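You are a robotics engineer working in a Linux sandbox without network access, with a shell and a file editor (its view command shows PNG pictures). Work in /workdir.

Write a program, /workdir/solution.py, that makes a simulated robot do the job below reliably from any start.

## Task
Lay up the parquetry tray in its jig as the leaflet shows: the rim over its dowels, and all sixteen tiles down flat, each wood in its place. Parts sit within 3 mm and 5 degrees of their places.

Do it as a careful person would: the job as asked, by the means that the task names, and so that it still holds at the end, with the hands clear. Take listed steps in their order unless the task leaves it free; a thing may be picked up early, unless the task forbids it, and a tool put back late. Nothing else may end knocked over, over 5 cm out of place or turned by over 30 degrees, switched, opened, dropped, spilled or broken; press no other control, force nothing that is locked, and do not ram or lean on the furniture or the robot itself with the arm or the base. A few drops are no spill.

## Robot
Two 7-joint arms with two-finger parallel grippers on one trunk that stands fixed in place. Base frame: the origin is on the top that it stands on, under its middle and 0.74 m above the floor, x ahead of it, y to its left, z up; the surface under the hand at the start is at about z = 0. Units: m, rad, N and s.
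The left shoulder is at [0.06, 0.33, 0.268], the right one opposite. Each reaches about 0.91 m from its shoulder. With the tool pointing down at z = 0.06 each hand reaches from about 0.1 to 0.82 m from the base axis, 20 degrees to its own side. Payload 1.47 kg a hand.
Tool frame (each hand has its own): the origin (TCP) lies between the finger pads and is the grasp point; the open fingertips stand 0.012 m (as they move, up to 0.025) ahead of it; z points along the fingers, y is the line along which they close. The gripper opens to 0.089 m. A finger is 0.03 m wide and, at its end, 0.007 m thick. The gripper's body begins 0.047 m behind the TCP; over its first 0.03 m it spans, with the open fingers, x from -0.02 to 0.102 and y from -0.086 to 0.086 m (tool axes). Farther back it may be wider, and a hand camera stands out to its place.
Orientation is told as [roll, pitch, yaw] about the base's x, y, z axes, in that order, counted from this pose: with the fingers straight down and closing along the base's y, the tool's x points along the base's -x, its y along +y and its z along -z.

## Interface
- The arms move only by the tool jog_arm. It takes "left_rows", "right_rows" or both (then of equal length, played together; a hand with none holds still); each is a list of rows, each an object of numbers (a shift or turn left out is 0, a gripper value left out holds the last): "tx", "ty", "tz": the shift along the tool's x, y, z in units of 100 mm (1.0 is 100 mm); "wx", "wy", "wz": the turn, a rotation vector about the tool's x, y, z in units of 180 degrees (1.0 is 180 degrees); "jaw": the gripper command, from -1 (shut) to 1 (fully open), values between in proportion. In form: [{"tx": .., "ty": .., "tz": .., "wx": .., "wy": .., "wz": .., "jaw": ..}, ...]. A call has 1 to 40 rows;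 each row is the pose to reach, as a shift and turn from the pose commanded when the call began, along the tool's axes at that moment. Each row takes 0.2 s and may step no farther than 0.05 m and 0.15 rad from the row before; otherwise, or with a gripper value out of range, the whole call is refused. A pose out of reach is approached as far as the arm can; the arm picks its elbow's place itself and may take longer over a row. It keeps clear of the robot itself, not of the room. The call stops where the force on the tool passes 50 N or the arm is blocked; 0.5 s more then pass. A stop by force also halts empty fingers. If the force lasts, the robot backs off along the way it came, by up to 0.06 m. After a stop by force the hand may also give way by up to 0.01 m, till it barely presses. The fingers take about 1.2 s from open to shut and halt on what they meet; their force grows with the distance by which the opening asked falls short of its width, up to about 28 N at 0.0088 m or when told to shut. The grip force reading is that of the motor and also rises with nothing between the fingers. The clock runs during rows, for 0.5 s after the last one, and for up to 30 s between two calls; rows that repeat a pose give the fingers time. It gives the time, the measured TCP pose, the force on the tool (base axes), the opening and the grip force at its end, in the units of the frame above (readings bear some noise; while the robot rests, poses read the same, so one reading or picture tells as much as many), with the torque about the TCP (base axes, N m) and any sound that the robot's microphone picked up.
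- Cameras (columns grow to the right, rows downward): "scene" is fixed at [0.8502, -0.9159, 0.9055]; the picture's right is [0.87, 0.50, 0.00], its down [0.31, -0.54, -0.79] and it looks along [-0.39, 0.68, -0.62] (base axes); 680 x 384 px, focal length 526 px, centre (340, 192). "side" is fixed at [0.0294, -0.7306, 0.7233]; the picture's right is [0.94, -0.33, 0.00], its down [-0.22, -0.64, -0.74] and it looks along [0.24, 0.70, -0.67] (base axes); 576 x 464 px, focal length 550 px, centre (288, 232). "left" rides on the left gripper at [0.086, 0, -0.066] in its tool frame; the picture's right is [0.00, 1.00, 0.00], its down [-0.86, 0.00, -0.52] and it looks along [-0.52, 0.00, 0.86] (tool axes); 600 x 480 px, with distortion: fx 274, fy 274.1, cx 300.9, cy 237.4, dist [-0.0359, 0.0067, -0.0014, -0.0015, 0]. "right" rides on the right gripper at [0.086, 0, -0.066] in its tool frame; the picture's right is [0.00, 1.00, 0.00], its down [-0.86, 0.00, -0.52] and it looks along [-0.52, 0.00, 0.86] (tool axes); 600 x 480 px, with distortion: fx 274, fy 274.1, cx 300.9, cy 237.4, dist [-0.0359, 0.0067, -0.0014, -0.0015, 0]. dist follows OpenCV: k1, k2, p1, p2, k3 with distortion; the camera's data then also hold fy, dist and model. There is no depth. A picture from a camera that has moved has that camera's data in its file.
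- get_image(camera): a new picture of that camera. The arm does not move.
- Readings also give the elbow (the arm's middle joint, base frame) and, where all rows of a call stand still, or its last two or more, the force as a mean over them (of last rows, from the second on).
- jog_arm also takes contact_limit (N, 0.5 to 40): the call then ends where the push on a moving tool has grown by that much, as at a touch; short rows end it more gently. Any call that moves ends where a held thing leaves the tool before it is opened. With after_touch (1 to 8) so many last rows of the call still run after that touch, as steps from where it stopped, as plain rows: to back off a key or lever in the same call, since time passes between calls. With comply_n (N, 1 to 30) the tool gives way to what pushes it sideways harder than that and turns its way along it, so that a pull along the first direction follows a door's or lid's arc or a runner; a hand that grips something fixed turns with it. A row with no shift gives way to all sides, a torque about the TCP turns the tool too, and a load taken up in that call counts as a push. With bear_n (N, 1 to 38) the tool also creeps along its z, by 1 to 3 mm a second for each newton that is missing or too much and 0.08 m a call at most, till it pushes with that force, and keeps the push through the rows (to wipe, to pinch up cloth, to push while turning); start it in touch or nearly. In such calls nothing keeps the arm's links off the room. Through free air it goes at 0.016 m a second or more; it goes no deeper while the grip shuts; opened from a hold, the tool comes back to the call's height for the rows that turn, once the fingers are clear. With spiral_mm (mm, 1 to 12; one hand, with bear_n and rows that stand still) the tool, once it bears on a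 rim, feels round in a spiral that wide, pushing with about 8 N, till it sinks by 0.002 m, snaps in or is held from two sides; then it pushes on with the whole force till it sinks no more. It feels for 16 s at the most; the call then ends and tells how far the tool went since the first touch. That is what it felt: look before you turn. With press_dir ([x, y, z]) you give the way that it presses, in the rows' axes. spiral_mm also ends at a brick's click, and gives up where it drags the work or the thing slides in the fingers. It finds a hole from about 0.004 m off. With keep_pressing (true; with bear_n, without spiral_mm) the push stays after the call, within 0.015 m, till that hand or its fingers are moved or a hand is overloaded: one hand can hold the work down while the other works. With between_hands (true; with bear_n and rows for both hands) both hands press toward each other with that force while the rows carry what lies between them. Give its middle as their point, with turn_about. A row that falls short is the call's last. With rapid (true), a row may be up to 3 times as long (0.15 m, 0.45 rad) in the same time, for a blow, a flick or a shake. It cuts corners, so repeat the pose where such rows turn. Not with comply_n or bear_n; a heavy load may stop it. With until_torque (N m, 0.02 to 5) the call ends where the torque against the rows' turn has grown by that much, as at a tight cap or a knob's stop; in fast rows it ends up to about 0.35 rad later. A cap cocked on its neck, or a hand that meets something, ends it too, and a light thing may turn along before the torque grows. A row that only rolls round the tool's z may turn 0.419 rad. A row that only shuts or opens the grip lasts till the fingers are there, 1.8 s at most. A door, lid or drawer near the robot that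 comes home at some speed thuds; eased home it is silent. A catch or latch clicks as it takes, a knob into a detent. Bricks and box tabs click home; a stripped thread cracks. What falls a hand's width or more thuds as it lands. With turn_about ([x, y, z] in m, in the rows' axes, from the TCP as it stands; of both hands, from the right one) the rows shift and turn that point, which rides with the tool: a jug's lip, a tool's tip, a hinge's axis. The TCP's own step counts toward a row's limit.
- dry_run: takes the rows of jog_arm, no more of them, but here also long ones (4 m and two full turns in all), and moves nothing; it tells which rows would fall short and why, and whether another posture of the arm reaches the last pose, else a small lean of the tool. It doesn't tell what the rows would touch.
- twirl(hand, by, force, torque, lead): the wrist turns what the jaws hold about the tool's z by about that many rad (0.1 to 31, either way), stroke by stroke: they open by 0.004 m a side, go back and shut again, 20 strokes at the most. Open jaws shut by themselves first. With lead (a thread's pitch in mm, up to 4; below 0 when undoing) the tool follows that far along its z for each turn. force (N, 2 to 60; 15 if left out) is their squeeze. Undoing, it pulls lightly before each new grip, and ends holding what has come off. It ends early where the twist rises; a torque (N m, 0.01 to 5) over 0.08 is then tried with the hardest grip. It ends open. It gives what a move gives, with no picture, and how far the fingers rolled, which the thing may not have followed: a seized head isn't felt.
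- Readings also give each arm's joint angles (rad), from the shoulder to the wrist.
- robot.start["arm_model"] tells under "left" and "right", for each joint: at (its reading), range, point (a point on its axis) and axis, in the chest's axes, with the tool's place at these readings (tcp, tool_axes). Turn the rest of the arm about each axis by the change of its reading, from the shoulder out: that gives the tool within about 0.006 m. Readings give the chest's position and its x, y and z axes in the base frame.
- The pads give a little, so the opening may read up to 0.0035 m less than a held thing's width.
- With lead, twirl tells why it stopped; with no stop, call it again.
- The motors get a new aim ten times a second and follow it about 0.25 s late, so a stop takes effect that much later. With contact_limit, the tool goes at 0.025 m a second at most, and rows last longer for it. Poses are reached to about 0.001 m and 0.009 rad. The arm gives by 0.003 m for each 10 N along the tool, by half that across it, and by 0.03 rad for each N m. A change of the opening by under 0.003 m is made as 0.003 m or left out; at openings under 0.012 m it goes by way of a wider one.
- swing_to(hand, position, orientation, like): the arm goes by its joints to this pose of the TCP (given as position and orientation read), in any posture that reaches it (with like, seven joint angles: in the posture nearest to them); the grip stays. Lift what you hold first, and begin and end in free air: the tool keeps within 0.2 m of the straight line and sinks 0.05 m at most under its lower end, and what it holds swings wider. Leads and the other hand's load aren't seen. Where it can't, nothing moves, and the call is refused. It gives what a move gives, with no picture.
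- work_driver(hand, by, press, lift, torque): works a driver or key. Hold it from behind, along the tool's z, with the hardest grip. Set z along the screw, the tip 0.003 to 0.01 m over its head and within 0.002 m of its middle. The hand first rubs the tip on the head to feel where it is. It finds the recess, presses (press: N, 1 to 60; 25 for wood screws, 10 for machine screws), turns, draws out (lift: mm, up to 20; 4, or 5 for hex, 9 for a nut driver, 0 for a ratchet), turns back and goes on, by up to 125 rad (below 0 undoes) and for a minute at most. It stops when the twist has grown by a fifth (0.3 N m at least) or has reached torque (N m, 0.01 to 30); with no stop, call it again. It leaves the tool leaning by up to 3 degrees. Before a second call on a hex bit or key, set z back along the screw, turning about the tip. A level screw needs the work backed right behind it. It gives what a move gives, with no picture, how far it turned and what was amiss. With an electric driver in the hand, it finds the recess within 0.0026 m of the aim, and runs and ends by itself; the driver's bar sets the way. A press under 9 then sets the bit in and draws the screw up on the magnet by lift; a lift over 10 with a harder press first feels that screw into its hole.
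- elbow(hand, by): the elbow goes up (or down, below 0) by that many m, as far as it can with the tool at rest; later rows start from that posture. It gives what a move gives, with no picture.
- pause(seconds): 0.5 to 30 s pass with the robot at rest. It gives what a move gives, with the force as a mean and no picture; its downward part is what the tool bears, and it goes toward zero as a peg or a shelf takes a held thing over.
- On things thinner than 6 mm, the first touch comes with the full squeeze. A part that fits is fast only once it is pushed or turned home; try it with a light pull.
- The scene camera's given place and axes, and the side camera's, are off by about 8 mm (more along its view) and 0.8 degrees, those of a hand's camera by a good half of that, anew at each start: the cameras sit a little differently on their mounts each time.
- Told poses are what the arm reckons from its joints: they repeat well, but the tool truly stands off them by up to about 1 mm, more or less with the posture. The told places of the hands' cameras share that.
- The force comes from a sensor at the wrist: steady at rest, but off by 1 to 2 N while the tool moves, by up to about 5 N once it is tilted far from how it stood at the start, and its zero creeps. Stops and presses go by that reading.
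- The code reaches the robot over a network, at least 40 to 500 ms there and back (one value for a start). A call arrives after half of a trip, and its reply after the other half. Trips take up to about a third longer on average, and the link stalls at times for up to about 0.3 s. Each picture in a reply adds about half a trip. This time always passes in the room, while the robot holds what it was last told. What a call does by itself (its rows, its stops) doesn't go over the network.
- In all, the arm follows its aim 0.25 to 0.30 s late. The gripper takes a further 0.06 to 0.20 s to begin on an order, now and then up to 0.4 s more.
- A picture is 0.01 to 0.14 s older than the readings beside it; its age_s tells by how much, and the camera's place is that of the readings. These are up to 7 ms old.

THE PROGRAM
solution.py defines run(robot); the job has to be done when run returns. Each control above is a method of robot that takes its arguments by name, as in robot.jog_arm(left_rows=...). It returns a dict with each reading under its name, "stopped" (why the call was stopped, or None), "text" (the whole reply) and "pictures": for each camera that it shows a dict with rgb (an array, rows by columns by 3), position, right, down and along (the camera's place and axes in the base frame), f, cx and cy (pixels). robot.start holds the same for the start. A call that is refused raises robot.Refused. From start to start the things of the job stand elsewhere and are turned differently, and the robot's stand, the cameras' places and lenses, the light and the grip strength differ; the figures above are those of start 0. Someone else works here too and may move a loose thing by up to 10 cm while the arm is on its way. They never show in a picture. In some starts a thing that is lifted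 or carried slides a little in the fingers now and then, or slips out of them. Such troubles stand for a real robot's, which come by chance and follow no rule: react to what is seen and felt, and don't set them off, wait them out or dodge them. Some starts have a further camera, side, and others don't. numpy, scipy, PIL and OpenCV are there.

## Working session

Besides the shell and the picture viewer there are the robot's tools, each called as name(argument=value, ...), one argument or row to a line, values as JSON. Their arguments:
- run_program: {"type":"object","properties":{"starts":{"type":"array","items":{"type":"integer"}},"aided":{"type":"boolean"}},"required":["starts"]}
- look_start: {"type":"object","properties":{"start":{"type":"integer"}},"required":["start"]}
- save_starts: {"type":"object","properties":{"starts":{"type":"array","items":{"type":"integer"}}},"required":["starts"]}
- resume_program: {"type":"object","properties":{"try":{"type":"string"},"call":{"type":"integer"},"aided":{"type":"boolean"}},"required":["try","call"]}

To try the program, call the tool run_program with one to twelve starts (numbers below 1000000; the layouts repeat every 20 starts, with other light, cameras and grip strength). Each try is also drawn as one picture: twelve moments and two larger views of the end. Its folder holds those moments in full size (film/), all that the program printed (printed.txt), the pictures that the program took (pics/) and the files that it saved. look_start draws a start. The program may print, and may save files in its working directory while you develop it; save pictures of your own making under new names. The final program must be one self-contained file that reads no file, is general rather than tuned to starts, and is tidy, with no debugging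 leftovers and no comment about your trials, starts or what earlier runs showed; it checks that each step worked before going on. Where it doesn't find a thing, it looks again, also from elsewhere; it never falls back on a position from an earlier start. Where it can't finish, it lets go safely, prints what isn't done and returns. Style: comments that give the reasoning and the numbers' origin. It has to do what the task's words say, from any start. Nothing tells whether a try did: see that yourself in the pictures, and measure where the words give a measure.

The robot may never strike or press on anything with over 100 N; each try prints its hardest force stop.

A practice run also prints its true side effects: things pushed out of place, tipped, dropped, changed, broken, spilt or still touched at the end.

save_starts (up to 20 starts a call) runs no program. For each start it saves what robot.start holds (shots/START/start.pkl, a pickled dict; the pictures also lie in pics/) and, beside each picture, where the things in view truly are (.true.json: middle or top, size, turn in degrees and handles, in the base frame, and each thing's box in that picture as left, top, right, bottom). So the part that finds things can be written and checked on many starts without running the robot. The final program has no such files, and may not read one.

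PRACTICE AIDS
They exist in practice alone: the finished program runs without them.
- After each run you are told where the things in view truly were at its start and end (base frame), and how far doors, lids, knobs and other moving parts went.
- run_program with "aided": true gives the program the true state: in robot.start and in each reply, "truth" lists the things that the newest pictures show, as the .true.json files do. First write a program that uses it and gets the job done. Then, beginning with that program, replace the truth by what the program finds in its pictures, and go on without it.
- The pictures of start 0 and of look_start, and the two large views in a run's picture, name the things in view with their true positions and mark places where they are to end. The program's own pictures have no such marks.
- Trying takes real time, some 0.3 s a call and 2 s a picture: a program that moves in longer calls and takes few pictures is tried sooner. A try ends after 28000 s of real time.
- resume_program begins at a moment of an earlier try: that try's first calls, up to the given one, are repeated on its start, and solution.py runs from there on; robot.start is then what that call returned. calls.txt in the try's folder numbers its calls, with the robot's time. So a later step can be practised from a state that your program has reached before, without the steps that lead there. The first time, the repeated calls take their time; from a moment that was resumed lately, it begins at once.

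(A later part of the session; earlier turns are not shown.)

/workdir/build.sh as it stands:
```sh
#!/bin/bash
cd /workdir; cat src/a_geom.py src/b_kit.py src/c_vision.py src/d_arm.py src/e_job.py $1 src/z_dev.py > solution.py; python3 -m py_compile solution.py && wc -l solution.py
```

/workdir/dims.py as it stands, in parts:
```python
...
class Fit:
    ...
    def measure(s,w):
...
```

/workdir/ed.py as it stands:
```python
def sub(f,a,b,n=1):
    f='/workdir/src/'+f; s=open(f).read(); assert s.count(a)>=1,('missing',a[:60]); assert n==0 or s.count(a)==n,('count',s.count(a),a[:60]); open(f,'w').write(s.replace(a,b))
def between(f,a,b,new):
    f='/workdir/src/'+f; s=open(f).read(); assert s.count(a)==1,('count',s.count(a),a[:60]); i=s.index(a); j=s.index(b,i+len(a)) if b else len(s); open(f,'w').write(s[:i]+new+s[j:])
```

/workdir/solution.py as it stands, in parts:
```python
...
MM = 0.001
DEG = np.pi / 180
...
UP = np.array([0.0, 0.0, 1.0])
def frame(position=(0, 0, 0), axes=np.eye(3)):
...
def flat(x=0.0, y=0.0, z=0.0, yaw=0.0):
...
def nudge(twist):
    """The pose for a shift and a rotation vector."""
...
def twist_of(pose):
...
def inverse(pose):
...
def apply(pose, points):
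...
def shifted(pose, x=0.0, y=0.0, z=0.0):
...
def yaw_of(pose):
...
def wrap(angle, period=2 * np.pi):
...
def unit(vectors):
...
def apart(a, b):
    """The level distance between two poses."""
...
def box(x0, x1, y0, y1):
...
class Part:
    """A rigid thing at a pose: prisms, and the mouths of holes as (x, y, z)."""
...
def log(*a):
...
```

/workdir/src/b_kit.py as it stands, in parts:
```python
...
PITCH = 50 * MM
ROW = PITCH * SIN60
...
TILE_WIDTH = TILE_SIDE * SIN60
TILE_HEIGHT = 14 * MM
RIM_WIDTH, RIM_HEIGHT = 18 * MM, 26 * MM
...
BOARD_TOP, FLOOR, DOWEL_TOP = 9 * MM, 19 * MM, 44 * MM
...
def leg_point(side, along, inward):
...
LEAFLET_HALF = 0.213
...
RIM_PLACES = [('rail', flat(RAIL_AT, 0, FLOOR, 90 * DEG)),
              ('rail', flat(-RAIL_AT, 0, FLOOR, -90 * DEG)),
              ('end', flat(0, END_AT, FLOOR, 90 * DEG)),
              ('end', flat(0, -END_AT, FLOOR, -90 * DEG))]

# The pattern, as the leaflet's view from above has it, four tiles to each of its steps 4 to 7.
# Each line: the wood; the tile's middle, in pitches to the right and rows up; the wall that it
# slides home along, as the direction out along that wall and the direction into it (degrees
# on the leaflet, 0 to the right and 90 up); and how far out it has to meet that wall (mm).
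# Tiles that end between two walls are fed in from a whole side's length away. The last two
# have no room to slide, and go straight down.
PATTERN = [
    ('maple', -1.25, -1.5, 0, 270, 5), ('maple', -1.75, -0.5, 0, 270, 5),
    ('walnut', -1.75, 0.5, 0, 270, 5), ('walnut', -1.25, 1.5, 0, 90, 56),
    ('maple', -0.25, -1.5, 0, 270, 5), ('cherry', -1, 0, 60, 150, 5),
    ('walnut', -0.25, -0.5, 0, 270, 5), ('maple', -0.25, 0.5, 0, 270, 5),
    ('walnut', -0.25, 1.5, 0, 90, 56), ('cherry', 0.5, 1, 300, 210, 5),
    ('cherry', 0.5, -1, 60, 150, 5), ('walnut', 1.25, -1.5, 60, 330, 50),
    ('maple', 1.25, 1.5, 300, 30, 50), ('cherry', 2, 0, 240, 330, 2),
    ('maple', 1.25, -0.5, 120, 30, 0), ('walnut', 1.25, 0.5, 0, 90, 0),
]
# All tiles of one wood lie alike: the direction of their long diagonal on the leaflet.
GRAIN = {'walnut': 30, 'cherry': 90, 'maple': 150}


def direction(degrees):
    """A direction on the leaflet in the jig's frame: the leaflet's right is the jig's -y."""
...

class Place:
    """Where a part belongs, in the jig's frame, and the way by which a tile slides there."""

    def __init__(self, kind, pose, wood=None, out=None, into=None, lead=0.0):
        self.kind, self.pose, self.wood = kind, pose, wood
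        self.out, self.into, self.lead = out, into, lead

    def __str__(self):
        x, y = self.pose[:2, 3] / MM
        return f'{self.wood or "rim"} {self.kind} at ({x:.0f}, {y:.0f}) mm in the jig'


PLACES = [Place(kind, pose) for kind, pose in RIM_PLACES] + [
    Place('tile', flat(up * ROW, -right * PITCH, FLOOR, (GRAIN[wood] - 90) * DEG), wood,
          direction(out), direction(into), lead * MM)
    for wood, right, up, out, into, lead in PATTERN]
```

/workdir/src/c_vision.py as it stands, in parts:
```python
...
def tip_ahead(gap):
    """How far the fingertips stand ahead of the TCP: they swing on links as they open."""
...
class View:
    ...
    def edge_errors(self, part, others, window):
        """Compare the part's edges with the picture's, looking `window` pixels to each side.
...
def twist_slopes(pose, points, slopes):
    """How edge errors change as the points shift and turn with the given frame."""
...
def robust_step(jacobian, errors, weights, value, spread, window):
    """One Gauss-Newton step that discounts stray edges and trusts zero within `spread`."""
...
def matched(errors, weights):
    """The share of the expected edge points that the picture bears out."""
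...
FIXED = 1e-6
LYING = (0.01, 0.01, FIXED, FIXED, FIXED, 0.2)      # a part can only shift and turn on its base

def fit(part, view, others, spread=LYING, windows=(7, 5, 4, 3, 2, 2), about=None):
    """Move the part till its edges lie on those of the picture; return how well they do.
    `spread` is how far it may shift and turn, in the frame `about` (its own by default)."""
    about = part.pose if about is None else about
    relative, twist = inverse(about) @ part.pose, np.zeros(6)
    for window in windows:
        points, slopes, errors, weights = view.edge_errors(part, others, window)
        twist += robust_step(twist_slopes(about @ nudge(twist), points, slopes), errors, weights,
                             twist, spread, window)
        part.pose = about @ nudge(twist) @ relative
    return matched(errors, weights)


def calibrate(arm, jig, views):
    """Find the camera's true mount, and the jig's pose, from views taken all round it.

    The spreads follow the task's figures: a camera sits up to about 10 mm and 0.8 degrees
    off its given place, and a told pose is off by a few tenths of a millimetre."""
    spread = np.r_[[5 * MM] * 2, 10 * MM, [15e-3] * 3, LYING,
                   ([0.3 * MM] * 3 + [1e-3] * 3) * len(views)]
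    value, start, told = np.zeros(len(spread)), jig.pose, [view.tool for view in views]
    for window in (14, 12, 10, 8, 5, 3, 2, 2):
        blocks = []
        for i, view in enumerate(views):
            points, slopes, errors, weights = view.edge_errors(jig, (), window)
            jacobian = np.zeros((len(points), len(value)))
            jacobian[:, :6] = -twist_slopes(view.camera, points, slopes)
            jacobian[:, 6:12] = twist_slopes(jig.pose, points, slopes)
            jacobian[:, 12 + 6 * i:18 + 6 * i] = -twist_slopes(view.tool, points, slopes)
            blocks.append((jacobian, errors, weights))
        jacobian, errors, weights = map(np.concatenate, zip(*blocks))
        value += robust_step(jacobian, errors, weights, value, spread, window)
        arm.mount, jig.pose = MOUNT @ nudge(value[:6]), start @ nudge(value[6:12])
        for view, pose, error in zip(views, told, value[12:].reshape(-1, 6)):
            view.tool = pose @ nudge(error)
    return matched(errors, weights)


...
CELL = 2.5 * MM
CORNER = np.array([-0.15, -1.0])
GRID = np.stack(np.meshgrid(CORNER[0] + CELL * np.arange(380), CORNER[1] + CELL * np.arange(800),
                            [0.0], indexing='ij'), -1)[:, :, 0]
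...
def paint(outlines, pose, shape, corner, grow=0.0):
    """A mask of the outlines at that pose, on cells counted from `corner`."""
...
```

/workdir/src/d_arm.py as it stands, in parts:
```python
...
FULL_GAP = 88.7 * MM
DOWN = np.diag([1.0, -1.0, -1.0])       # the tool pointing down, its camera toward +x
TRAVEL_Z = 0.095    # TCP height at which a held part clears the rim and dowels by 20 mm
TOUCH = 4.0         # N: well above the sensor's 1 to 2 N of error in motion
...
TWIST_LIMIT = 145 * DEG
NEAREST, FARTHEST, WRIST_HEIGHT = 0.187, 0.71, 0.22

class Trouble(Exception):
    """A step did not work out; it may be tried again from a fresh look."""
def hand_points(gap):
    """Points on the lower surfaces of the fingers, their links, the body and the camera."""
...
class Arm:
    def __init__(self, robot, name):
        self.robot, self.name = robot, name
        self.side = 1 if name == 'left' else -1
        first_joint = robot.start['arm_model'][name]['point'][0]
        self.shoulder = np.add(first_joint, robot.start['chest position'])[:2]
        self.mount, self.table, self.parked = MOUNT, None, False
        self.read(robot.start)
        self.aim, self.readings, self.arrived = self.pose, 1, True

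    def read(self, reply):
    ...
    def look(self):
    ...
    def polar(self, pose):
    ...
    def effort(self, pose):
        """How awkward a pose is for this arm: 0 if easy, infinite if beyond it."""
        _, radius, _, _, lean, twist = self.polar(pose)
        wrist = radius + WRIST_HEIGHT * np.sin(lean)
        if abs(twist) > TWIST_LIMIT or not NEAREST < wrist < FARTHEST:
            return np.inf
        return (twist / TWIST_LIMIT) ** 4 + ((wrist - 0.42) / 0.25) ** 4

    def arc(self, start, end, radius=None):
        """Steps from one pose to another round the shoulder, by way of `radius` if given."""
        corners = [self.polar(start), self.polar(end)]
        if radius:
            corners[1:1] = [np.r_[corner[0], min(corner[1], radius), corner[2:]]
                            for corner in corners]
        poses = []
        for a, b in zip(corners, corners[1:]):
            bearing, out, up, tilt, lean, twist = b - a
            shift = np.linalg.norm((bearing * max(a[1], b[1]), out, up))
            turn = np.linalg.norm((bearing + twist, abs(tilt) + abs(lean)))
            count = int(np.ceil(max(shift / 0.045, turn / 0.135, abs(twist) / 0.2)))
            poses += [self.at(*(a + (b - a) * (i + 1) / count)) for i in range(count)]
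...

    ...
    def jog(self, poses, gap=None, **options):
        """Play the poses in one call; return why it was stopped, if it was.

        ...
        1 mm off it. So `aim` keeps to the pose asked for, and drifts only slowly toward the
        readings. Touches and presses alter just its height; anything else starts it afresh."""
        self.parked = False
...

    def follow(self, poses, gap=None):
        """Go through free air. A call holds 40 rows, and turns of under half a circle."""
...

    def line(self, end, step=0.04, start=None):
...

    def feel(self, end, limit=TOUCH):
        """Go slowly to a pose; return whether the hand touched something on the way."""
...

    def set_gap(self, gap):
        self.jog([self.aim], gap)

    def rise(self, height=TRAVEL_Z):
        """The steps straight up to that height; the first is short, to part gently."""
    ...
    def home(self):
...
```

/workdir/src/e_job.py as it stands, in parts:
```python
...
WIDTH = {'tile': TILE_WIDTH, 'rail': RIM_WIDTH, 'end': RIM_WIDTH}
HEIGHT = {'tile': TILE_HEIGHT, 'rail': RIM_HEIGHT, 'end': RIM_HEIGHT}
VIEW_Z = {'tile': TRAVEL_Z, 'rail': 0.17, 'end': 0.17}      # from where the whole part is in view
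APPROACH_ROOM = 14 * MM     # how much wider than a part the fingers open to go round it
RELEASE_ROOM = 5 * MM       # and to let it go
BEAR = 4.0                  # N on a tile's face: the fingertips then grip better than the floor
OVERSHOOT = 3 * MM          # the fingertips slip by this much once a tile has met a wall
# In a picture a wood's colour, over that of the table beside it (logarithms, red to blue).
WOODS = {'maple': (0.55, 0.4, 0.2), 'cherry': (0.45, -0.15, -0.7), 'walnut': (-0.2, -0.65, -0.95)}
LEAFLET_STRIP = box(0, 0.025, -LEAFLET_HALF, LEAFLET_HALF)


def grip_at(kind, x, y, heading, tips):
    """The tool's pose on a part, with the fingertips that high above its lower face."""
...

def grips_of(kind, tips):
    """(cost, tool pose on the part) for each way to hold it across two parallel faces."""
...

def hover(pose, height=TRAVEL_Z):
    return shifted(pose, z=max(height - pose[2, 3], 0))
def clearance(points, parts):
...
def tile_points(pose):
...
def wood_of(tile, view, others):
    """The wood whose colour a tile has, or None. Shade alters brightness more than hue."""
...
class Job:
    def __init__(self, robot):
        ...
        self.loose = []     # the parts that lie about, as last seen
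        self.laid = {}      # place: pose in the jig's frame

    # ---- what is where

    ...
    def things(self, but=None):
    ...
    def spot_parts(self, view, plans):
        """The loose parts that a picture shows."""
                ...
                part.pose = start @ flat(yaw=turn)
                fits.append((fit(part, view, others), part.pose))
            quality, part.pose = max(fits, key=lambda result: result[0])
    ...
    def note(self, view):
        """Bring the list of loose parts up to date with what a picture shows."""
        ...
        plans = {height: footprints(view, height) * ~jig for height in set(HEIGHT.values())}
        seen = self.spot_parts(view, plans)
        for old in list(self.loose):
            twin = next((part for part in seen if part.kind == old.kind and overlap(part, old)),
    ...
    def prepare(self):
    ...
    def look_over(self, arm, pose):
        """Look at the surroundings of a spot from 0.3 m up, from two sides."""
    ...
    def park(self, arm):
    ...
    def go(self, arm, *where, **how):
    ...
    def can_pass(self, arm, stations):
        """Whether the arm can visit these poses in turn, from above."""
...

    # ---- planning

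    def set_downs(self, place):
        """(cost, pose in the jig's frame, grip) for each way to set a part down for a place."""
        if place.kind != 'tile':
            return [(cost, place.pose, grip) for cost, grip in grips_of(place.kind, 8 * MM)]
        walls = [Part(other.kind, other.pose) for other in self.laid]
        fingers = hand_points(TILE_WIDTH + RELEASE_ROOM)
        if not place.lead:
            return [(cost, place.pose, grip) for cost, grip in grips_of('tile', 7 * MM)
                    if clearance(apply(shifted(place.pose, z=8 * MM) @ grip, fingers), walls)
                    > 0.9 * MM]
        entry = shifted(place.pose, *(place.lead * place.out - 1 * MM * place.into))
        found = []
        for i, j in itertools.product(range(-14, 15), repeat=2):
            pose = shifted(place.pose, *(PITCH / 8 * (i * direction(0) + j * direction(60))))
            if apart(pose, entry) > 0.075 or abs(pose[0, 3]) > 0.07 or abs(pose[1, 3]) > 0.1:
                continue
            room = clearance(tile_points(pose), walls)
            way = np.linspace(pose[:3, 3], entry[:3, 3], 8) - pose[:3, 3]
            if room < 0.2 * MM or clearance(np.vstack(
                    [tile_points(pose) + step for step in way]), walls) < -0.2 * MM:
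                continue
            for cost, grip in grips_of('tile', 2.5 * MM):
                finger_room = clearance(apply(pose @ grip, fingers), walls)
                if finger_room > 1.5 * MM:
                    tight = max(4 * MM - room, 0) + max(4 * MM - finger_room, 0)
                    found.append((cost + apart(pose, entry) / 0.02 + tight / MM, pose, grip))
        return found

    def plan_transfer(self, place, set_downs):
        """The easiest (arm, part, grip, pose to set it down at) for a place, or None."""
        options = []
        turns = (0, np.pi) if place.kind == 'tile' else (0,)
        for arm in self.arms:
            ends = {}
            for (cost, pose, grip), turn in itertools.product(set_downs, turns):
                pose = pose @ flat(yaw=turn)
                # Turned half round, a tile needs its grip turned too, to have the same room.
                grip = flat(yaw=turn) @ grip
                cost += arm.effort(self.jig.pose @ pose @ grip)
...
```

```bash
cd /workdir; cp -r src src_v1; python3 - <<'E'
from ed import sub,between
between('b_kit.py',"# The pattern, as the leaflet's view","# All tiles of one wood","""# The pattern, as the leaflet's view from above has it, four tiles to each of its steps 4 to 7.
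# Each line: the wood; the tile's middle, in pitches to the right and rows up; and the two walls
# that it is pressed home against. A wall is told by the direction toward it (degrees on the
# leaflet, 0 to the right and 90 up) and the gap to it while the tile is lowered (mm):
#   3   in the open;
#   7   where a tip would else graze a third wall;
#   0   between two opposite walls;
#   12  in a corner of the rim, where a finger has to fit between the tile and the rim.
PATTERN = [
    ('maple', -1.25, -1.5, (270, 3), (210, 12)), ('maple', -1.75, -0.5, (210, 7), (270, 3)),
    ('walnut', -1.75, 0.5, (150, 3), (270, 3)), ('walnut', -1.25, 1.5, (90, 0), (150, 12)),
    ('maple', -0.25, -1.5, (270, 3), (210, 3)), ('cherry', -1, 0, (210, 7), (150, 3)),
    ('walnut', -0.25, -0.5, (270, 3), (150, 3)), ('maple', -0.25, 0.5, (210, 7), (270, 3)),
    ('walnut', -0.25, 1.5, (90, 0), (150, 3)), ('cherry', 0.5, 1, (150, 7), (210, 3)),
    ('cherry', 0.5, -1, (210, 7), (150, 3)), ('walnut', 1.25, -1.5, (330, 0), (270, 12)),
    ('maple', 1.25, 1.5, (30, 0), (90, 12)), ('cherry', 2, 0, (330, 12), (30, 12)),
    ('maple', 1.25, -0.5, (270, 0), (30, 0)), ('walnut', 1.25, 0.5, (90, 0), (330, 0)),
]
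FINGER_GAP = 12 * MM
""")
between('b_kit.py',"class Place:",None,'''class Place:
    """Where a part belongs, in the jig's frame, and by which way a tile gets there."""

    def __init__(self, kind, pose, wood=None, walls=()):
        self.kind, self.wood = kind, wood
        self.pose = self.entry = self.release = pose
        self.closings = []      # shifts, each of which closes one gap and keeps the other
        if walls:
            ways = np.linalg.pinv([direction(degrees) for degrees, _ in walls]).T
            for way, (_, gap) in zip(ways, walls):
                self.entry = shifted(self.entry, *(-gap * MM * way))
                if gap * MM < FINGER_GAP:
                    self.closings.append((way, gap * MM))
                else:
                    self.release = shifted(self.release, *(-gap * MM * way))

    def __str__(self):
        x, y = self.pose[:2, 3] / MM
        return f'{self.wood or "rim"} {self.kind} at ({x:.0f}, {y:.0f}) mm in the jig'


PLACES = [Place(kind, pose) for kind, pose in RIM_PLACES] + [
    Place('tile', flat(up * ROW, -right * PITCH, FLOOR, (GRAIN[wood] - 90) * DEG), wood, walls)
    for wood, right, up, *walls in PATTERN]


''')
between('c_vision.py',"def fit(part, view","def calibrate(",'''def fit(parts, view, others, spread=LYING, windows=(7, 5, 4, 3, 2, 2), about=None):
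    """Move the parts as one till their edges lie on those of the picture; return how well they
    do. `spread` is how far they may shift and turn, in the frame `about` (the first's own)."""
    about = parts[0].pose if about is None else about
    relative, twist = [inverse(about) @ part.pose for part in parts], np.zeros(6)
    for window in windows:
        points, slopes, errors, weights = map(np.concatenate, zip(
            *(view.edge_errors(part, others, window) for part in parts)))
        twist += robust_step(twist_slopes(about @ nudge(twist), points, slopes), errors, weights,
                             twist, spread, window)
        for part, pose in zip(parts, relative):
            part.pose = about @ nudge(twist) @ pose
    return matched(errors, weights)


''')
sub('d_arm.py',"NEAREST, FARTHEST, WRIST_HEIGHT = 0.187, 0.71, 0.22","NEAREST, FARTHEST, WRIST_HEIGHT = 0.195, 0.71, 0.22")
between('d_arm.py',"        _, radius, _, _, lean, twist = self.polar(pose)","    def arc(",'''        x, y = pose[:2, 3] - WRIST_HEIGHT * pose[:2, 2] - self.shoulder
        radius, twist = np.hypot(x, y), wrap(yaw_of(pose) - np.arctan2(y, x))
        if abs(twist) > TWIST_LIMIT or not NEAREST < radius < FARTHEST:
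            return np.inf
        return ((twist / TWIST_LIMIT) ** 4 + ((radius - 0.42) / 0.25) ** 4
                + max(0.24 - radius, 0) / 0.02)

''')
between('d_arm.py',"        readings. Touches and presses","    def follow(",'''        readings. A touch or a press leaves it as far along as the tool got; any other stop
        starts it afresh."""
        self.parked = False
        reply = self.robot.jog_arm(**self.rows(poses, gap), **options)
        self.read(reply)
        asked, stopped = poses[-1], reply['stopped']
        self.touched = bool(stopped) and "row's line" in stopped
        if self.touched or 'bear_n' in options:
            way = unit(asked[:3, 3] - self.aim[:3, 3]) if self.touched else UP
            asked = shifted(asked, *(way * (way @ (self.pose[:3, 3] - asked[:3, 3]))))
        miss = twist_of(inverse(asked) @ self.pose)
        self.arrived = np.linalg.norm(miss[:3]) < 2.5 * MM and np.linalg.norm(miss[3:]) < 0.03
        if (stopped and not self.touched) or not self.arrived or 'spiral_mm' in options:
            self.aim, self.readings = self.pose, 1
        elif options:
            self.aim = asked
        else:
            self.readings = min(self.readings + 1, 7)
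            self.aim = asked @ nudge(miss / self.readings)
        return stopped

''')
between('d_arm.py',"    def feel(","    def set_gap(",'''    def feel(self, end, limit=TOUCH, step=0.04):
        """Go slowly to a pose; return whether the hand touched something on the way."""
        stopped = self.jog(self.line(end, step), contact_limit=limit)
        if not self.touched and (stopped or not self.arrived):
            raise Trouble(stopped or f'the {self.name} arm fell short')
        return self.touched

''')
sub('d_arm.py',"self.aim, self.readings, self.arrived = self.pose, 1, True","self.aim, self.readings, self.arrived, self.touched = self.pose, 1, True, False")

sub('e_job.py',"""RELEASE_ROOM = 5 * MM       # and to let it go
BEAR = 4.0                  # N on a tile's face: the fingertips then grip better than the floor
OVERSHOOT = 3 * MM          # the fingertips slip by this much once a tile has met a wall
""","""RELEASE_ROOM = 4 * MM       # and to let it go
FINGER = 7.5 * MM           # a fingertip's thickness
# How high over a part's lower face the fingertips hold it. A tile is held by its upper 6 mm, so
# that it can sink between its neighbours till the fingertips are 2.5 mm over them.
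TIPS = {'tile': 8 * MM, 'rail': 8 * MM, 'end': 8 * MM}
RELEASE_HEIGHT = TILE_HEIGHT + 2.5 * MM - TIPS['tile']
""")
sub('e_job.py',"LEAFLET_STRIP = box(0, 0.025, -LEAFLET_HALF, LEAFLET_HALF)\n","LEAFLET_STRIP = box(0, 0.025, -LEAFLET_HALF, LEAFLET_HALF)\n")
between('e_job.py',"def grip_at(","def hover(",'''def grips_of(kind, leans=(0,)):
    """(cost, tool pose on the part) for each way to hold it across two parallel faces.
    A leaning tool turns about the line along which it closes, and holds a tile lower down."""
    if kind == 'tile':
        spots = [(abs(along) / 0.01, along * np.cos(side), along * np.sin(side), side)
                 for side in (30 * DEG, -30 * DEG) for along in MM * np.array([0, 11, -11])]
    elif kind == 'rail':
        spots = [(abs(along) / 0.02, along, 0, 0) for along in MM * np.array([0, 25, -25, 55, -55])]
    else:
        spots = [(0, *leg_point(side, 62 * MM, RIM_WIDTH / 2), side * 120 * DEG)
                 for side in (1, -1)]
    grips = []
    for (cost, x, y, heading), flip, lean in itertools.product(spots, (0, np.pi), leans):
        tips = 2.5 * MM + 15 * MM * abs(np.sin(lean)) if lean else TIPS[kind]
        grips.append((cost + 3 * abs(lean),
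                      flat(x, y, tips, heading + flip) @ nudge([0, 0, 0, 0, lean, 0])
                      @ frame((0, 0, tip_ahead(WIDTH[kind])), DOWN)))
    return grips


''')
sub('e_job.py',"fits.append((fit(part, view, others), part.pose))","fits.append((fit([part], view, others), part.pose))")
sub('e_job.py',"""        self.laid = {}      # place: pose in the jig's frame
""","""        self.laid = {}      # place: pose in the jig's frame
        self.bare = np.zeros(GRID.shape[:2], bool)      # where the table was last seen free
""")
sub('e_job.py',"""        seen = self.spot_parts(view, plans)
""","""        known = abs(plans[TILE_HEIGHT]) > 0.5
        self.bare[known] = plans[TILE_HEIGHT][known] < 0
        seen = self.spot_parts(view, plans)
""")
between('e_job.py',"    # ---- planning",None,'''    # ---- planning

    def entries(self, place):
        """(cost, grip, the part's pose) for each way to lower a part into its place."""
        rim = [part for part in self.tray() if part.kind != 'tile']
        fingers = hand_points(WIDTH[place.kind] + RELEASE_ROOM)
        found = []
        for (cost, grip), turn in itertools.product(
                grips_of(place.kind), (0, np.pi) if place.kind == 'tile' else (0,)):
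            poses = [self.jig.pose @ shifted(pose, z=RELEASE_HEIGHT) @ flat(yaw=turn)
                     for pose in (place.entry, place.release)]
            if place.kind != 'tile':
                found.append((cost, grip, self.jig.pose @ place.pose))
            elif clearance(np.vstack([apply(pose @ grip, fingers) for pose in poses]), rim) > MM:
                found.append((cost, grip, poses[0]))
        return found

    def grasp_effort(self, arm, part, grip):
        """How awkward it is to take a part that way; infinite where the hand has no room."""
        effort = arm.effort(part.pose @ grip) + 0.5 * arm.parked + (part is not self.wanted)
        if effort == np.inf:
            return effort
        fingers = apply(part.pose @ grip, hand_points(WIDTH[part.kind] + APPROACH_ROOM))
        room = clearance(fingers, self.things(but=part))
        if room < 2 * MM or fingers[:, 2].min() < 1.5 * MM:
            return np.inf
        return effort + max(6 * MM - room, 0) / (2 * MM)

    def first_reachable(self, options):
        """The cheapest (arm, part, grip, goal) of the options that the robot finds in reach."""
        refused = set()
        for cost, arm, part, grip, goal in sorted(options, key=lambda option: option[0]):
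            stations = [part.pose @ grip, goal @ grip]
            keys = [(arm.name, station.round(3).tobytes()) for station in stations]
            if cost == np.inf or len(refused) > 12:
                break
            if refused.intersection(keys):
                continue
            if self.can_pass(arm, stations):
                return arm, part, grip, goal
            refused.add(keys[1] if self.can_pass(arm, stations[:1]) else keys[0])
        return None

    def plan_direct(self, parts, entries):
        return self.first_reachable([
            (cost + arm.effort(goal @ grip) + self.grasp_effort(arm, part, grip),
             arm, part, grip, goal)
            for arm in self.arms for cost, grip, goal in entries
            if arm.effort(goal @ grip) < np.inf for part in parts])

    def free_spots(self, part):
        """Poses on the bare table that leave the fingers room round the part."""
        bare = self.bare.copy()
        for other in self.loose:
            bare &= ~paint([prism.outline for prism in other.prisms], other.pose, bare.shape,
                           CORNER)
        room = cv2.distanceTransform(bare.astype(np.uint8), cv2.DIST_L2, 3) * CELL
        corners = np.vstack([prism.start for prism in part.prisms])
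        spots = []
        for (x, y, _), yaw in itertools.product(GRID[::16, ::16][room[::16, ::16] > 0.04],
                                                np.arange(0, 360, 45) * DEG):
            pose = flat(x, y, 0, yaw)
            outline = np.vstack([apply(pose, corners * share) for share in (0.5, 1)])
            rows, columns = np.round((outline[:, :2] - CORNER) / CELL).astype(int).T
            if (x > 0.15 and 0.1 < abs(y) < 0.7 and x < 0.6
                    and room[rows, columns].min() > 0.022):
                spots.append(pose)
        return spots

    def plan_detour(self, parts, entries):
        """A way to move one of the parts to a free spot from which it can be laid.
        The tool may lean for that, which takes it nearer to the arm's own base."""
        grips = grips_of(parts[0].kind, np.arange(-35, 36, 5) * DEG)
        grasps = [(cost + self.grasp_effort(arm, part, grip), arm, part, grip)
                  for arm in self.arms for part in parts for cost, grip in grips]
        grasps = sorted((grasp for grasp in grasps if grasp[0] < np.inf), key=lambda g: g[0])
        ends = [(arm, grip, cost + arm.effort(goal @ grip))
                for arm in self.arms for cost, grip, goal in entries]
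        ends = sorted(ends, key=lambda end: end[2])[:6]
        spots = [(min(cost + arm.effort(spot @ grip) for arm, grip, cost in ends), spot)
                 for spot in self.free_spots(parts[0])]
        spots = [(cost, spot) for cost, spot in spots if cost < np.inf]
        options = []
        for effort, arm, part, grip in grasps[:24]:
            hand = hand_points(WIDTH[part.kind] + APPROACH_ROOM)
            ranked = sorted(((cost + arm.effort(spot @ grip) + 3 * apart(spot, part.pose), spot)
                             for cost, spot in spots), key=lambda option: option[0])
            options += itertools.islice(
                ((effort + cost, arm, part, grip, spot) for cost, spot in ranked[:30]
                 if clearance(apply(spot @ grip, hand), self.things(but=part)) > 4 * MM), 3)
        return self.first_reachable(options)

    # ---- steps

    def fetch(self, place):
        """Take up a part for the place; return the arm, the part, its grip and its goal."""
        self.wanted = None
        for _ in range(8):
            parts = [part for part in self.loose
                     if (part.kind, part.wood) == (place.kind, place.wood)]
            if not parts:
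                raise Trouble('no part for it is to be seen')
            direct = self.plan_direct(parts, self.entries(place))
            plan = direct or self.plan_detour(parts, self.entries(place))
            if plan is None:
                raise Trouble('no part for it can be reached')
            if self.pick(*plan[:3]):
                if direct:
                    return plan
                log('detour', plan[3][:2, 3] / MM, np.arccos(-plan[2][2, 2]) / DEG)
                self.set_aside(*plan)
        raise Trouble('no part for it could be taken up')

    def pick(self, arm, part, grip):
        """Look at the part from close by, and grip it if it lies where it was expected."""
        self.wanted, width = part, WIDTH[part.kind]
        expected = part.pose @ grip
        self.go(arm, hover(expected, VIEW_Z[part.kind]), width + APPROACH_ROOM)
        part.range = np.inf
        self.note(arm.look())
        target = part.pose @ grip
        log('hover', arm.name, part.wood or part.kind, part.pose[:2, 3] / MM, part.range,
            twist_of(inverse(expected) @ target) / MM)
        if part.range == np.inf:
            self.loose = [other for other in self.loose if other is not part]
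            self.look_over(arm, part.pose)
            return False
        if (np.linalg.norm(twist_of(inverse(expected) @ target) * (1, 1, 1, .05, .05, .05)) > 7 * MM
                or self.grasp_effort(arm, part, grip) == np.inf):
            return False
        arm.follow(arm.line(shifted(target, z=HEIGHT[part.kind] + 4 * MM)))
        if arm.feel(target):
            raise Trouble('the fingers met something on the way down')
        arm.set_gap(width - 10 * MM if part.kind == 'tile' else 0)
        log('gripped', arm.gap / MM, twist_of(inverse(target) @ arm.pose)[:3] / MM, arm.force)
        if not width - 4.5 * MM < arm.gap < width + 2 * MM:
            arm.set_gap(width + APPROACH_ROOM)
            raise Trouble('the fingers did not close on the part')
        self.loose.remove(part)
        return True

    def sight_jig(self, view, hiding=()):
        """Measure the jig anew, so that this arm's own small errors drop out. Once the rim is
        on, it hides the dowels and is itself the best thing to measure."""
        tray = self.tray()
        rim = [part for part in tray if part.kind != 'tile']
        parts = rim if len(rim) == len(RIM_PLACES) else [self.jig] + rim
        before, relative = self.jig.pose, inverse(parts[0].pose) @ self.jig.pose
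        quality = fit(parts, view, tray + list(hiding),
                      (1 * MM, 1 * MM, FIXED, FIXED, FIXED, 5e-3), (4, 3, 2, 2), before)
        self.jig.pose = parts[0].pose @ relative
        log('jig', quality, twist_of(inverse(before) @ self.jig.pose)[[0, 1, 5]] / MM)

    def carry(self, arm, part, grip, goal):
        """Bring the part over its goal; return a picture, and how it truly sits in the fingers."""
        load = apply(inverse(grip), np.vstack([prism.start for prism in part.prisms]))
        self.go(arm, hover(goal @ grip), load=load)
        view, fits = arm.look(), []
        for spread in ((2 * MM, 0.3 * MM, 0.1 * MM, 1e-3, 1e-3, 5e-3),
                       (3 * MM, 0.3 * MM, 3 * MM, 0.01, 0.1, 5e-3)):
            part.pose = arm.pose @ inverse(grip)
            fits.append((fit([part], view, (), spread, (8, 6, 4, 3, 2, 2), arm.pose), part.pose))
            log('in hand', fits[-1][0], twist_of(inverse(arm.pose) @ part.pose @ grip) / MM)
        quality, part.pose = fits[1] if fits[1][0] > fits[0][0] + 0.1 else fits[0]
        if quality < 0.5:
            raise Trouble('the part is not in the fingers as it should be')
        return view, inverse(part.pose) @ arm.pose

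    def set_aside(self, arm, part, grip, spot):
        _, grip = self.carry(arm, part, grip, spot)
        arm.follow(arm.line(shifted(spot @ grip, z=RIM_HEIGHT + 4 * MM)))
        arm.feel(shifted(spot @ grip, z=-1.5 * MM))
        arm.set_gap(WIDTH[part.kind] + APPROACH_ROOM)
        arm.follow(arm.rise())
        part.pose, part.range = spot, np.inf
        self.loose.append(part)

    def lower(self, arm, target, beyond=0.0):
        """Lower what is held past the rim's height; where it lands on an edge, feel for the way."""
        arm.feel(shifted(target, z=-beyond), 6)
        log('down', arm.touched, (arm.pose[:3, 3] - target[:3, 3]) / MM, arm.force)
        if arm.pose[2, 3] - target[2, 3] > 2 * MM:
            arm.jog([arm.aim] * 3, bear_n=6, spiral_mm=3)
            log('spiral', (arm.pose[:3, 3] - target[:3, 3]) / MM, arm.force)
            if arm.pose[2, 3] - target[2, 3] > 2 * MM:
                raise Trouble('it does not go down')

    def seat_rim(self, arm, place, grip):
        """Lower a rail or an end over its dowels."""
        # An end meets the rails' mitres before its dowels, so it keeps a little to the outside.
        seated = self.jig.pose @ place.pose @ flat(0.3 * MM * (place.kind == 'end')) @ grip
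        arm.follow(arm.line(shifted(seated, z=RIM_HEIGHT + 4 * MM)))
        self.lower(arm, seated, 2 * MM)
        arm.set_gap(RIM_WIDTH + APPROACH_ROOM)
        arm.follow(arm.rise())
        view = arm.look()
        part = Part(place.kind, self.jig.pose @ place.pose)
        quality = fit([part], view, self.tray(), windows=(3, 2, 2))
        log('rim seen', quality, twist_of(inverse(self.jig.pose @ place.pose) @ part.pose) / MM)
        self.laid[place] = place.pose

    def insert(self, arm, place, entry):
        """Sink a held tile between its neighbours, close the gaps and let it go."""
        arm.follow(arm.line(shifted(entry, z=RIM_HEIGHT - RELEASE_HEIGHT + 4 * MM)))
        self.lower(arm, entry)
        if arm.pose[2, 3] < entry[2, 3] - 1.5 * MM:
            arm.follow([shifted(arm.aim, z=entry[2, 3] - arm.aim[2, 3])])
        for way, gap in place.closings:
            way, start = self.jig.pose[:3, :3] @ way, arm.pose
            arm.feel(shifted(arm.aim, *((gap + 3 * MM) * way)), 3, 2 * MM)
            log('close', arm.touched, gap / MM, (arm.pose - start)[:3, 3] @ way / (way @ way) / MM, arm.force)
        arm.set_gap(TILE_WIDTH + RELEASE_ROOM)

    def pushers(self, tile, way):
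        """(cost, pose) for ways to set the shut fingers behind a tile that is to go that way."""
        found = []
        for normal in tile.prisms[0].normals[:4] @ tile.pose[:3, :3].T:
            facing = -normal @ unit(way)
            if facing < 0.45:
                continue
            # Pushed on the line through its middle, the tile doesn't turn.
            spot = tile.pose[:3, 3] - unit(way) * (TILE_WIDTH / 2 + FINGER + 3 * MM) / facing
            spot += (unit(way) / facing + normal) * FINGER
            along = np.cross(UP, normal)
            for aside, side in itertools.product(MM * np.array([0, 6, -6, 12, -12]), (1, -1)):
                pose = flat(*(spot + aside * along + (6 * MM + tip_ahead(0)) * UP),
                            np.arctan2(side * along[1], side * along[0])) @ frame(axes=DOWN)
                found.append((abs(aside) / 0.006 + 3 * (1 - facing), pose))
        return found

    def push(self, tile, way):
        """Push a tile along the floor with the outside of the shut fingers, till it is home."""
        options = [(cost + arm.effort(pose) + 2 * arm.parked
                    + abs(wrap(yaw_of(pose) - yaw_of(arm.aim))) / 2, arm, pose)
                   for cost, pose in self.pushers(tile, way) for arm in self.arms]
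        travel = way + 3 * MM * unit(way)
        for cost, arm, start in sorted(options, key=lambda option: option[0]):
            points = np.vstack([apply(shifted(start, *(share * travel)), hand_points(0))
                                for share in (0, 0.5, 1)])
            if (cost < np.inf and clearance(points, self.things(but=tile)) > 1 * MM
                    and self.can_pass(arm, [start])):
                break
        else:
            raise Trouble('there is no room to push the tile')
        above = shifted(start, z=TILE_HEIGHT - 1 * MM)
        if apart(arm.aim, above) < 0.05 and abs(wrap(yaw_of(above) - yaw_of(arm.aim))) < 0.1:
            arm.follow(arm.rise(above[2, 3] + 10 * MM))
            arm.follow(arm.line(shifted(above, z=10 * MM)), 0)
        else:
            self.go(arm, hover(above), 0)
        if arm.gap > 3 * MM:
            arm.set_gap(0)
        arm.follow(arm.line(above))
        if arm.feel(start):
            raise Trouble('the fingers met something on the way down')
        arm.feel(shifted(start, *(travel + 4 * MM * unit(way))), TOUCH, 3 * MM)
        log('pushed', arm.touched, ((arm.pose - start)[:3, 3] - travel) @ unit(way) / MM, arm.force)
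        arm.follow([shifted(arm.aim, *(-3 * MM * unit(way)))])
        return arm

    def inspect(self, arm, pose):
        """A picture from straight over a pose, as nearly as the arm's reach allows."""
        spots = [flat(*pose[:2, 3], TRAVEL_Z, yaw_of(arm.aim)) @ frame((-back, 0, 0), DOWN)
                 for back in (0.045, 0.02, 0)]
        self.go(arm, next((spot for spot in spots if arm.effort(spot) < 3), hover(arm.aim)))
        return arm.look()

    def lay(self, place):
        log('==', place)
        arm, part, grip, goal = self.fetch(place)
        goal = inverse(self.jig.pose) @ goal
        view, grip = self.carry(arm, part, grip, self.jig.pose @ goal)
        self.sight_jig(view, [part])
        if place.kind != 'tile':
            return self.seat_rim(arm, place, grip)
        self.insert(arm, place, self.jig.pose @ goal @ grip)
        pose = place.release
        for _ in range(3):
            if apart(pose, place.pose) > 2 * MM:
                way = self.jig.pose[:3, :3] @ (place.pose - pose)[:3, 3]
                arm = self.push(Part('tile', self.jig.pose @ pose), way)
            view = self.inspect(arm, self.jig.pose @ place.pose)
            tile = Part('tile', self.jig.pose @ place.pose)
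            self.sight_jig(view, [tile])
            tile.pose = self.jig.pose @ place.pose
            quality = fit([tile], view, self.tray(), windows=(6, 4, 3, 2, 2))
            pose = inverse(self.jig.pose) @ tile.pose
            log('tile seen', quality, (pose - place.pose)[:2, 3] / MM,
                wrap(yaw_of(pose) - yaw_of(place.pose)) / DEG, wood_of(tile, view, self.tray()))
            if quality < 0.5:
                raise Trouble('the tile is not where it should be')
            if apart(pose, place.pose) < 2 * MM:
                break
        self.laid[place] = pose

    def recover(self):
        for arm in self.arms:
            if not arm.parked:
                arm.set_gap(min(arm.gap + APPROACH_ROOM, FULL_GAP))
                self.look_over(arm, arm.pose)
                return

    def run(self):
        self.prepare()
        for place in PLACES:
            for _ in range(2):
                try:
                    self.lay(place)
                    break
                except Trouble as trouble:
                    log('TROUBLE', trouble)
                    self.recover()
            else:
                break
        for arm in self.arms:
            self.park(arm)


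def run(robot):
    Job(robot).run()
''')
E
./build.sh; cat > t1.py <<'E'
import pickle,time,os
os.environ['LOGFILE']='/tmp/l.txt'
exec(open('solution.py').read().split('# ---- dev shim')[0])
np.set_printoptions(precision=1,suppress=True,linewidth=200)
class R: start=pickle.load(open('shots/0/start.pkl','rb'))
j=Job(R); j.jig=Part('jig',flat(0.31,0,0))
for p in PLACES:
    E=j.entries(p); s=''
    if p.kind=='tile':
        walls=[Part(o.kind,o.pose) for o in j.laid]
        s='room %.1f'%(clearance(tile_points(p.entry),walls)/MM)
    print(p,len(E),sorted({(round(c,1),round(wrap(yaw_of(g@gr),np.pi)/DEG)) for c,gr,g in E}),s,(p.entry-p.pose)[:2,3]/MM,(p.release-p.pose)[:2,3]/MM)
    j.laid[p]=p.pose
E
python3 t1.py | sed 's/np.float64//g'
```

```text
1333 solution.py
rim rail at (96, 0) mm in the jig 10 [((0.0), -90), ((0.0), 90), ((1.2), -90), ((1.2), 90), ((2.8), -90), ((2.8), 90)]  [0. 0.] [0. 0.]
rim rail at (-96, 0) mm in the jig 10 [((0.0), -90), ((1.2), -90), ((2.8), -90)]  [0. 0.] [0. 0.]
rim end at (0, 146) mm in the jig 4 [(0, -30), (0, 30)]  [0. 0.] [0. 0.]
rim end at (0, -146) mm in the jig 4 [(0, -30), (0, 30)]  [0. 0.] [0. 0.]
maple tile at (-65, 62) mm in the jig 4 [((1.1), 30)] room 3.4 [  3.  -12.1] [  0.  -13.9]
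maple tile at (-22, 88) mm in the jig 4 [((1.1), -90), ((1.1), 90)] room 3.3 [ 3.  -6.4] [0. 0.]
walnut tile at (22, 88) mm in the jig 4 [((1.1), -90)] room 3.3 [ 3.  -5.2] [0. 0.]
walnut tile at (65, 62) mm in the jig 4 [((1.1), -30)] room 0.3 [  0.  -13.9] [  0.  -13.9]
maple tile at (-65, 12) mm in the jig 4 [((1.1), 30)] room 3.3 [ 3.  -1.7] [0. 0.]
cherry tile at (0, 50) mm in the jig 24 [((0.0), -30), ((0.0), 30), ((1.1), -30), ((1.1), 30)] room 3.3 [ 4.  -5.8] [0. 0.]
walnut tile at (-22, 12) mm in the jig 24 [((0.0), -90), ((0.0), -30), ((1.1), -90), ((1.1), -30)] room 3.3 [ 3.  -5.2] [0. 0.]
maple tile at (22, 12) mm in the jig 24 [((0.0), -90), ((0.0), 30), ((0.0), 90), ((1.1), -90), ((1.1), 30), ((1.1), 90)] room 3.3 [ 3.  -6.4] [0. 0.]
walnut tile at (65, 12) mm in the jig 4 [((1.1), -30)] room 0.3 [ 0.  -3.5] [0. 0.]
cherry tile at (43, -25) mm in the jig 24 [((0.0), -30), ((0.0), 30), ((1.1), -30), ((1.1), 30)] room 3.3 [-4.  -5.8] [0. 0.]
cherry tile at (-43, -25) mm in the jig 24 [((0.0), -30), ((0.0), 30), ((1.1), -30), ((1.1), 30)] room 3.3 [ 4.  -5.8] [0. 0.]
walnut tile at (-65, -62) mm in the jig 4 [((1.1), -90)] room 0.3 [12.  -6.9] [12.  -6.9]
maple tile at (65, -62) mm in the jig 4 [((1.1), -90), ((1.1), 90)] room 0.3 [-12.   -6.9] [-12.   -6.9]
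cherry tile at (0, -100) mm in the jig 16 [((0.0), -30), ((0.0), 30), ((1.1), -30), ((1.1), 30)] room 0.4 [ 0.  13.9] [ 0.  13.9]
maple tile at (-22, -62) mm in the jig 24 [((0.0), -90), ((0.0), 30), ((0.0), 90), ((1.1), -90), ((1.1), 30), ((1.1), 90)] room 0.3 [0. 0.] [0. 0.]
walnut tile at (22, -62) mm in the jig 24 [((0.0), -90), ((0.0), -30), ((1.1), -90), ((1.1), -30)] room 0.3 [0. 0.] [0. 0.]
```

run_program(
  starts=[0,4],
)

```text
start 0: the program ran to its end; ended at 280 s after 164 calls; force stops 0; side effects: none; picture: runs/010_start0/film.png
truly, at the start (base frame, m): rim rail middle [0.475, 0.18, 0.013], turned -82.0 degrees; rim end middle [0.337, -0.381, 0.013], turned -88.0 degrees; rim rail middle [0.486, -0.01, 0.013], turned -90.0 degrees; rim end middle [0.384, 0.588, 0.013], turned 61.0 degrees; maple tile middle [0.465, 0.342, 0.007], turned -121.0 degrees; maple tile middle [0.386, -0.142, 0.007], turned -61.0 degrees; maple tile middle [0.386, 0.434, 0.007], turned -120.0 degrees; maple tile middle [0.125, -0.135, 0.007], turned -45.0 degrees; maple tile middle [0.307, 0.342, 0.007], turned -120.0 degrees; maple tile middle [0.386, -0.234, 0.007], turned -57.0 degrees; walnut tile middle [0.149, 0.252, 0.007], turned -104.0 degrees; walnut tile middle [0.465, 0.434, 0.007], turned -119.0 degrees; walnut tile middle [0.202, 0.429, 0.007], turned -139.0 degrees; walnut tile middle [0.31, -0.262, 0.007], turned -93.0 degrees; walnut tile middle [0.557, -0.205, 0.007], turned -62.0 degrees; walnut tile middle [0.386, 0.342, 0.007], turned -119.0 degrees
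truly, at the end (base frame, m): rim rail middle [0.406, 0.1, 0.032], turned 90.0 degrees; rim end middle [0.31, -0.021, 0.032], turned -90.0 degrees; rim rail middle [0.214, 0.1, 0.032], turned -90.0 degrees; rim end middle [0.31, 0.221, 0.032], turned 90.0 degrees; maple tile middle [0.465, 0.342, 0.007], turned -121.0 degrees; maple tile middle [0.244, 0.163, 0.026], turned -120.0 degrees; maple tile middle [0.386, 0.434, 0.007], turned -120.0 degrees; maple tile middle [0.288, 0.181, 0.04], turned -121.0 degrees; maple tile middle [0.307, 0.342, 0.007], turned -120.0 degrees; maple tile middle [0.288, 0.184, 0.026], turned 64.0 degrees; walnut tile middle [0.149, 0.252, 0.007], turned -104.0 degrees; walnut tile middle [0.465, 0.434, 0.007], turned -119.0 degrees; walnut tile middle [0.202, 0.429, 0.007], turned -139.0 degrees; walnut tile middle [0.31, -0.262, 0.007], turned -93.0 degrees; walnut tile middle [0.557, -0.205, 0.007], turned -62.0 degrees; walnut tile middle [0.386, 0.342, 0.007], turned -119.0 degrees

start 4: the program ran to its end; ended at 326 s after 157 calls; force stops 0; side effects: none; picture: runs/010_start4/film.png
truly, at the start (base frame, m): rim rail middle [0.487, 0.107, 0.013], turned -111.0 degrees; rim end middle [0.221, -0.483, 0.013], turned -72.0 degrees; rim rail middle [0.477, -0.094, 0.013], turned -82.0 degrees; rim end middle [0.231, 0.463, 0.013], turned 89.0 degrees; maple tile middle [0.465, 0.242, 0.007], turned -121.0 degrees; maple tile middle [0.381, -0.229, 0.007], turned -78.0 degrees; maple tile middle [0.386, 0.334, 0.007], turned -120.0 degrees; maple tile middle [0.185, -0.233, 0.007], turned -68.0 degrees; maple tile middle [0.307, 0.242, 0.007], turned -120.0 degrees; maple tile middle [0.386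, -0.334, 0.007], turned -57.0 degrees; walnut tile middle [0.127, 0.207, 0.007], turned -111.0 degrees; walnut tile middle [0.474, 0.366, 0.007], turned -153.0 degrees; walnut tile middle [0.166, 0.339, 0.007], turned -134.0 degrees; walnut tile middle [0.307, -0.339, 0.007], turned -65.0 degrees; walnut tile middle [0.551, -0.283, 0.007], turned -71.0 degrees; walnut tile middle [0.386, 0.242, 0.007], turned -119.0 degrees
truly, at the end (base frame, m): rim rail middle [0.406, 0.0, 0.032], turned 90.0 degrees; rim end middle [0.311, -0.12, 0.032], turned -90.0 degrees; rim rail middle [0.214, 0.0, 0.032], turned -89.0 degrees; rim end middle [0.309, 0.121, 0.032], turned 90.0 degrees; maple tile middle [0.465, 0.242, 0.007], turned -121.0 degrees; maple tile middle [0.244, 0.062, 0.026], turned -119.0 degrees; maple tile middle [0.386, 0.334, 0.007], turned -120.0 degrees; maple tile middle [0.185, -0.233, 0.007], turned -68.0 degrees; maple tile middle [0.288, 0.083, 0.04], turned -121.0 degrees; maple tile middle [0.286, 0.087, 0.026], turned 61.0 degrees; walnut tile middle [0.127, 0.207, 0.007], turned -111.0 degrees; walnut tile middle [0.474, 0.366, 0.007], turned -153.0 degrees; walnut tile middle [0.166, 0.339, 0.007], turned -134.0 degrees; walnut tile middle [0.307, -0.339, 0.007], turned -65.0 degrees; walnut tile middle [0.551, -0.283, 0.007], turned -71.0 degrees; walnut tile middle [0.386, 0.242, 0.007], turned -119.0 degrees
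```

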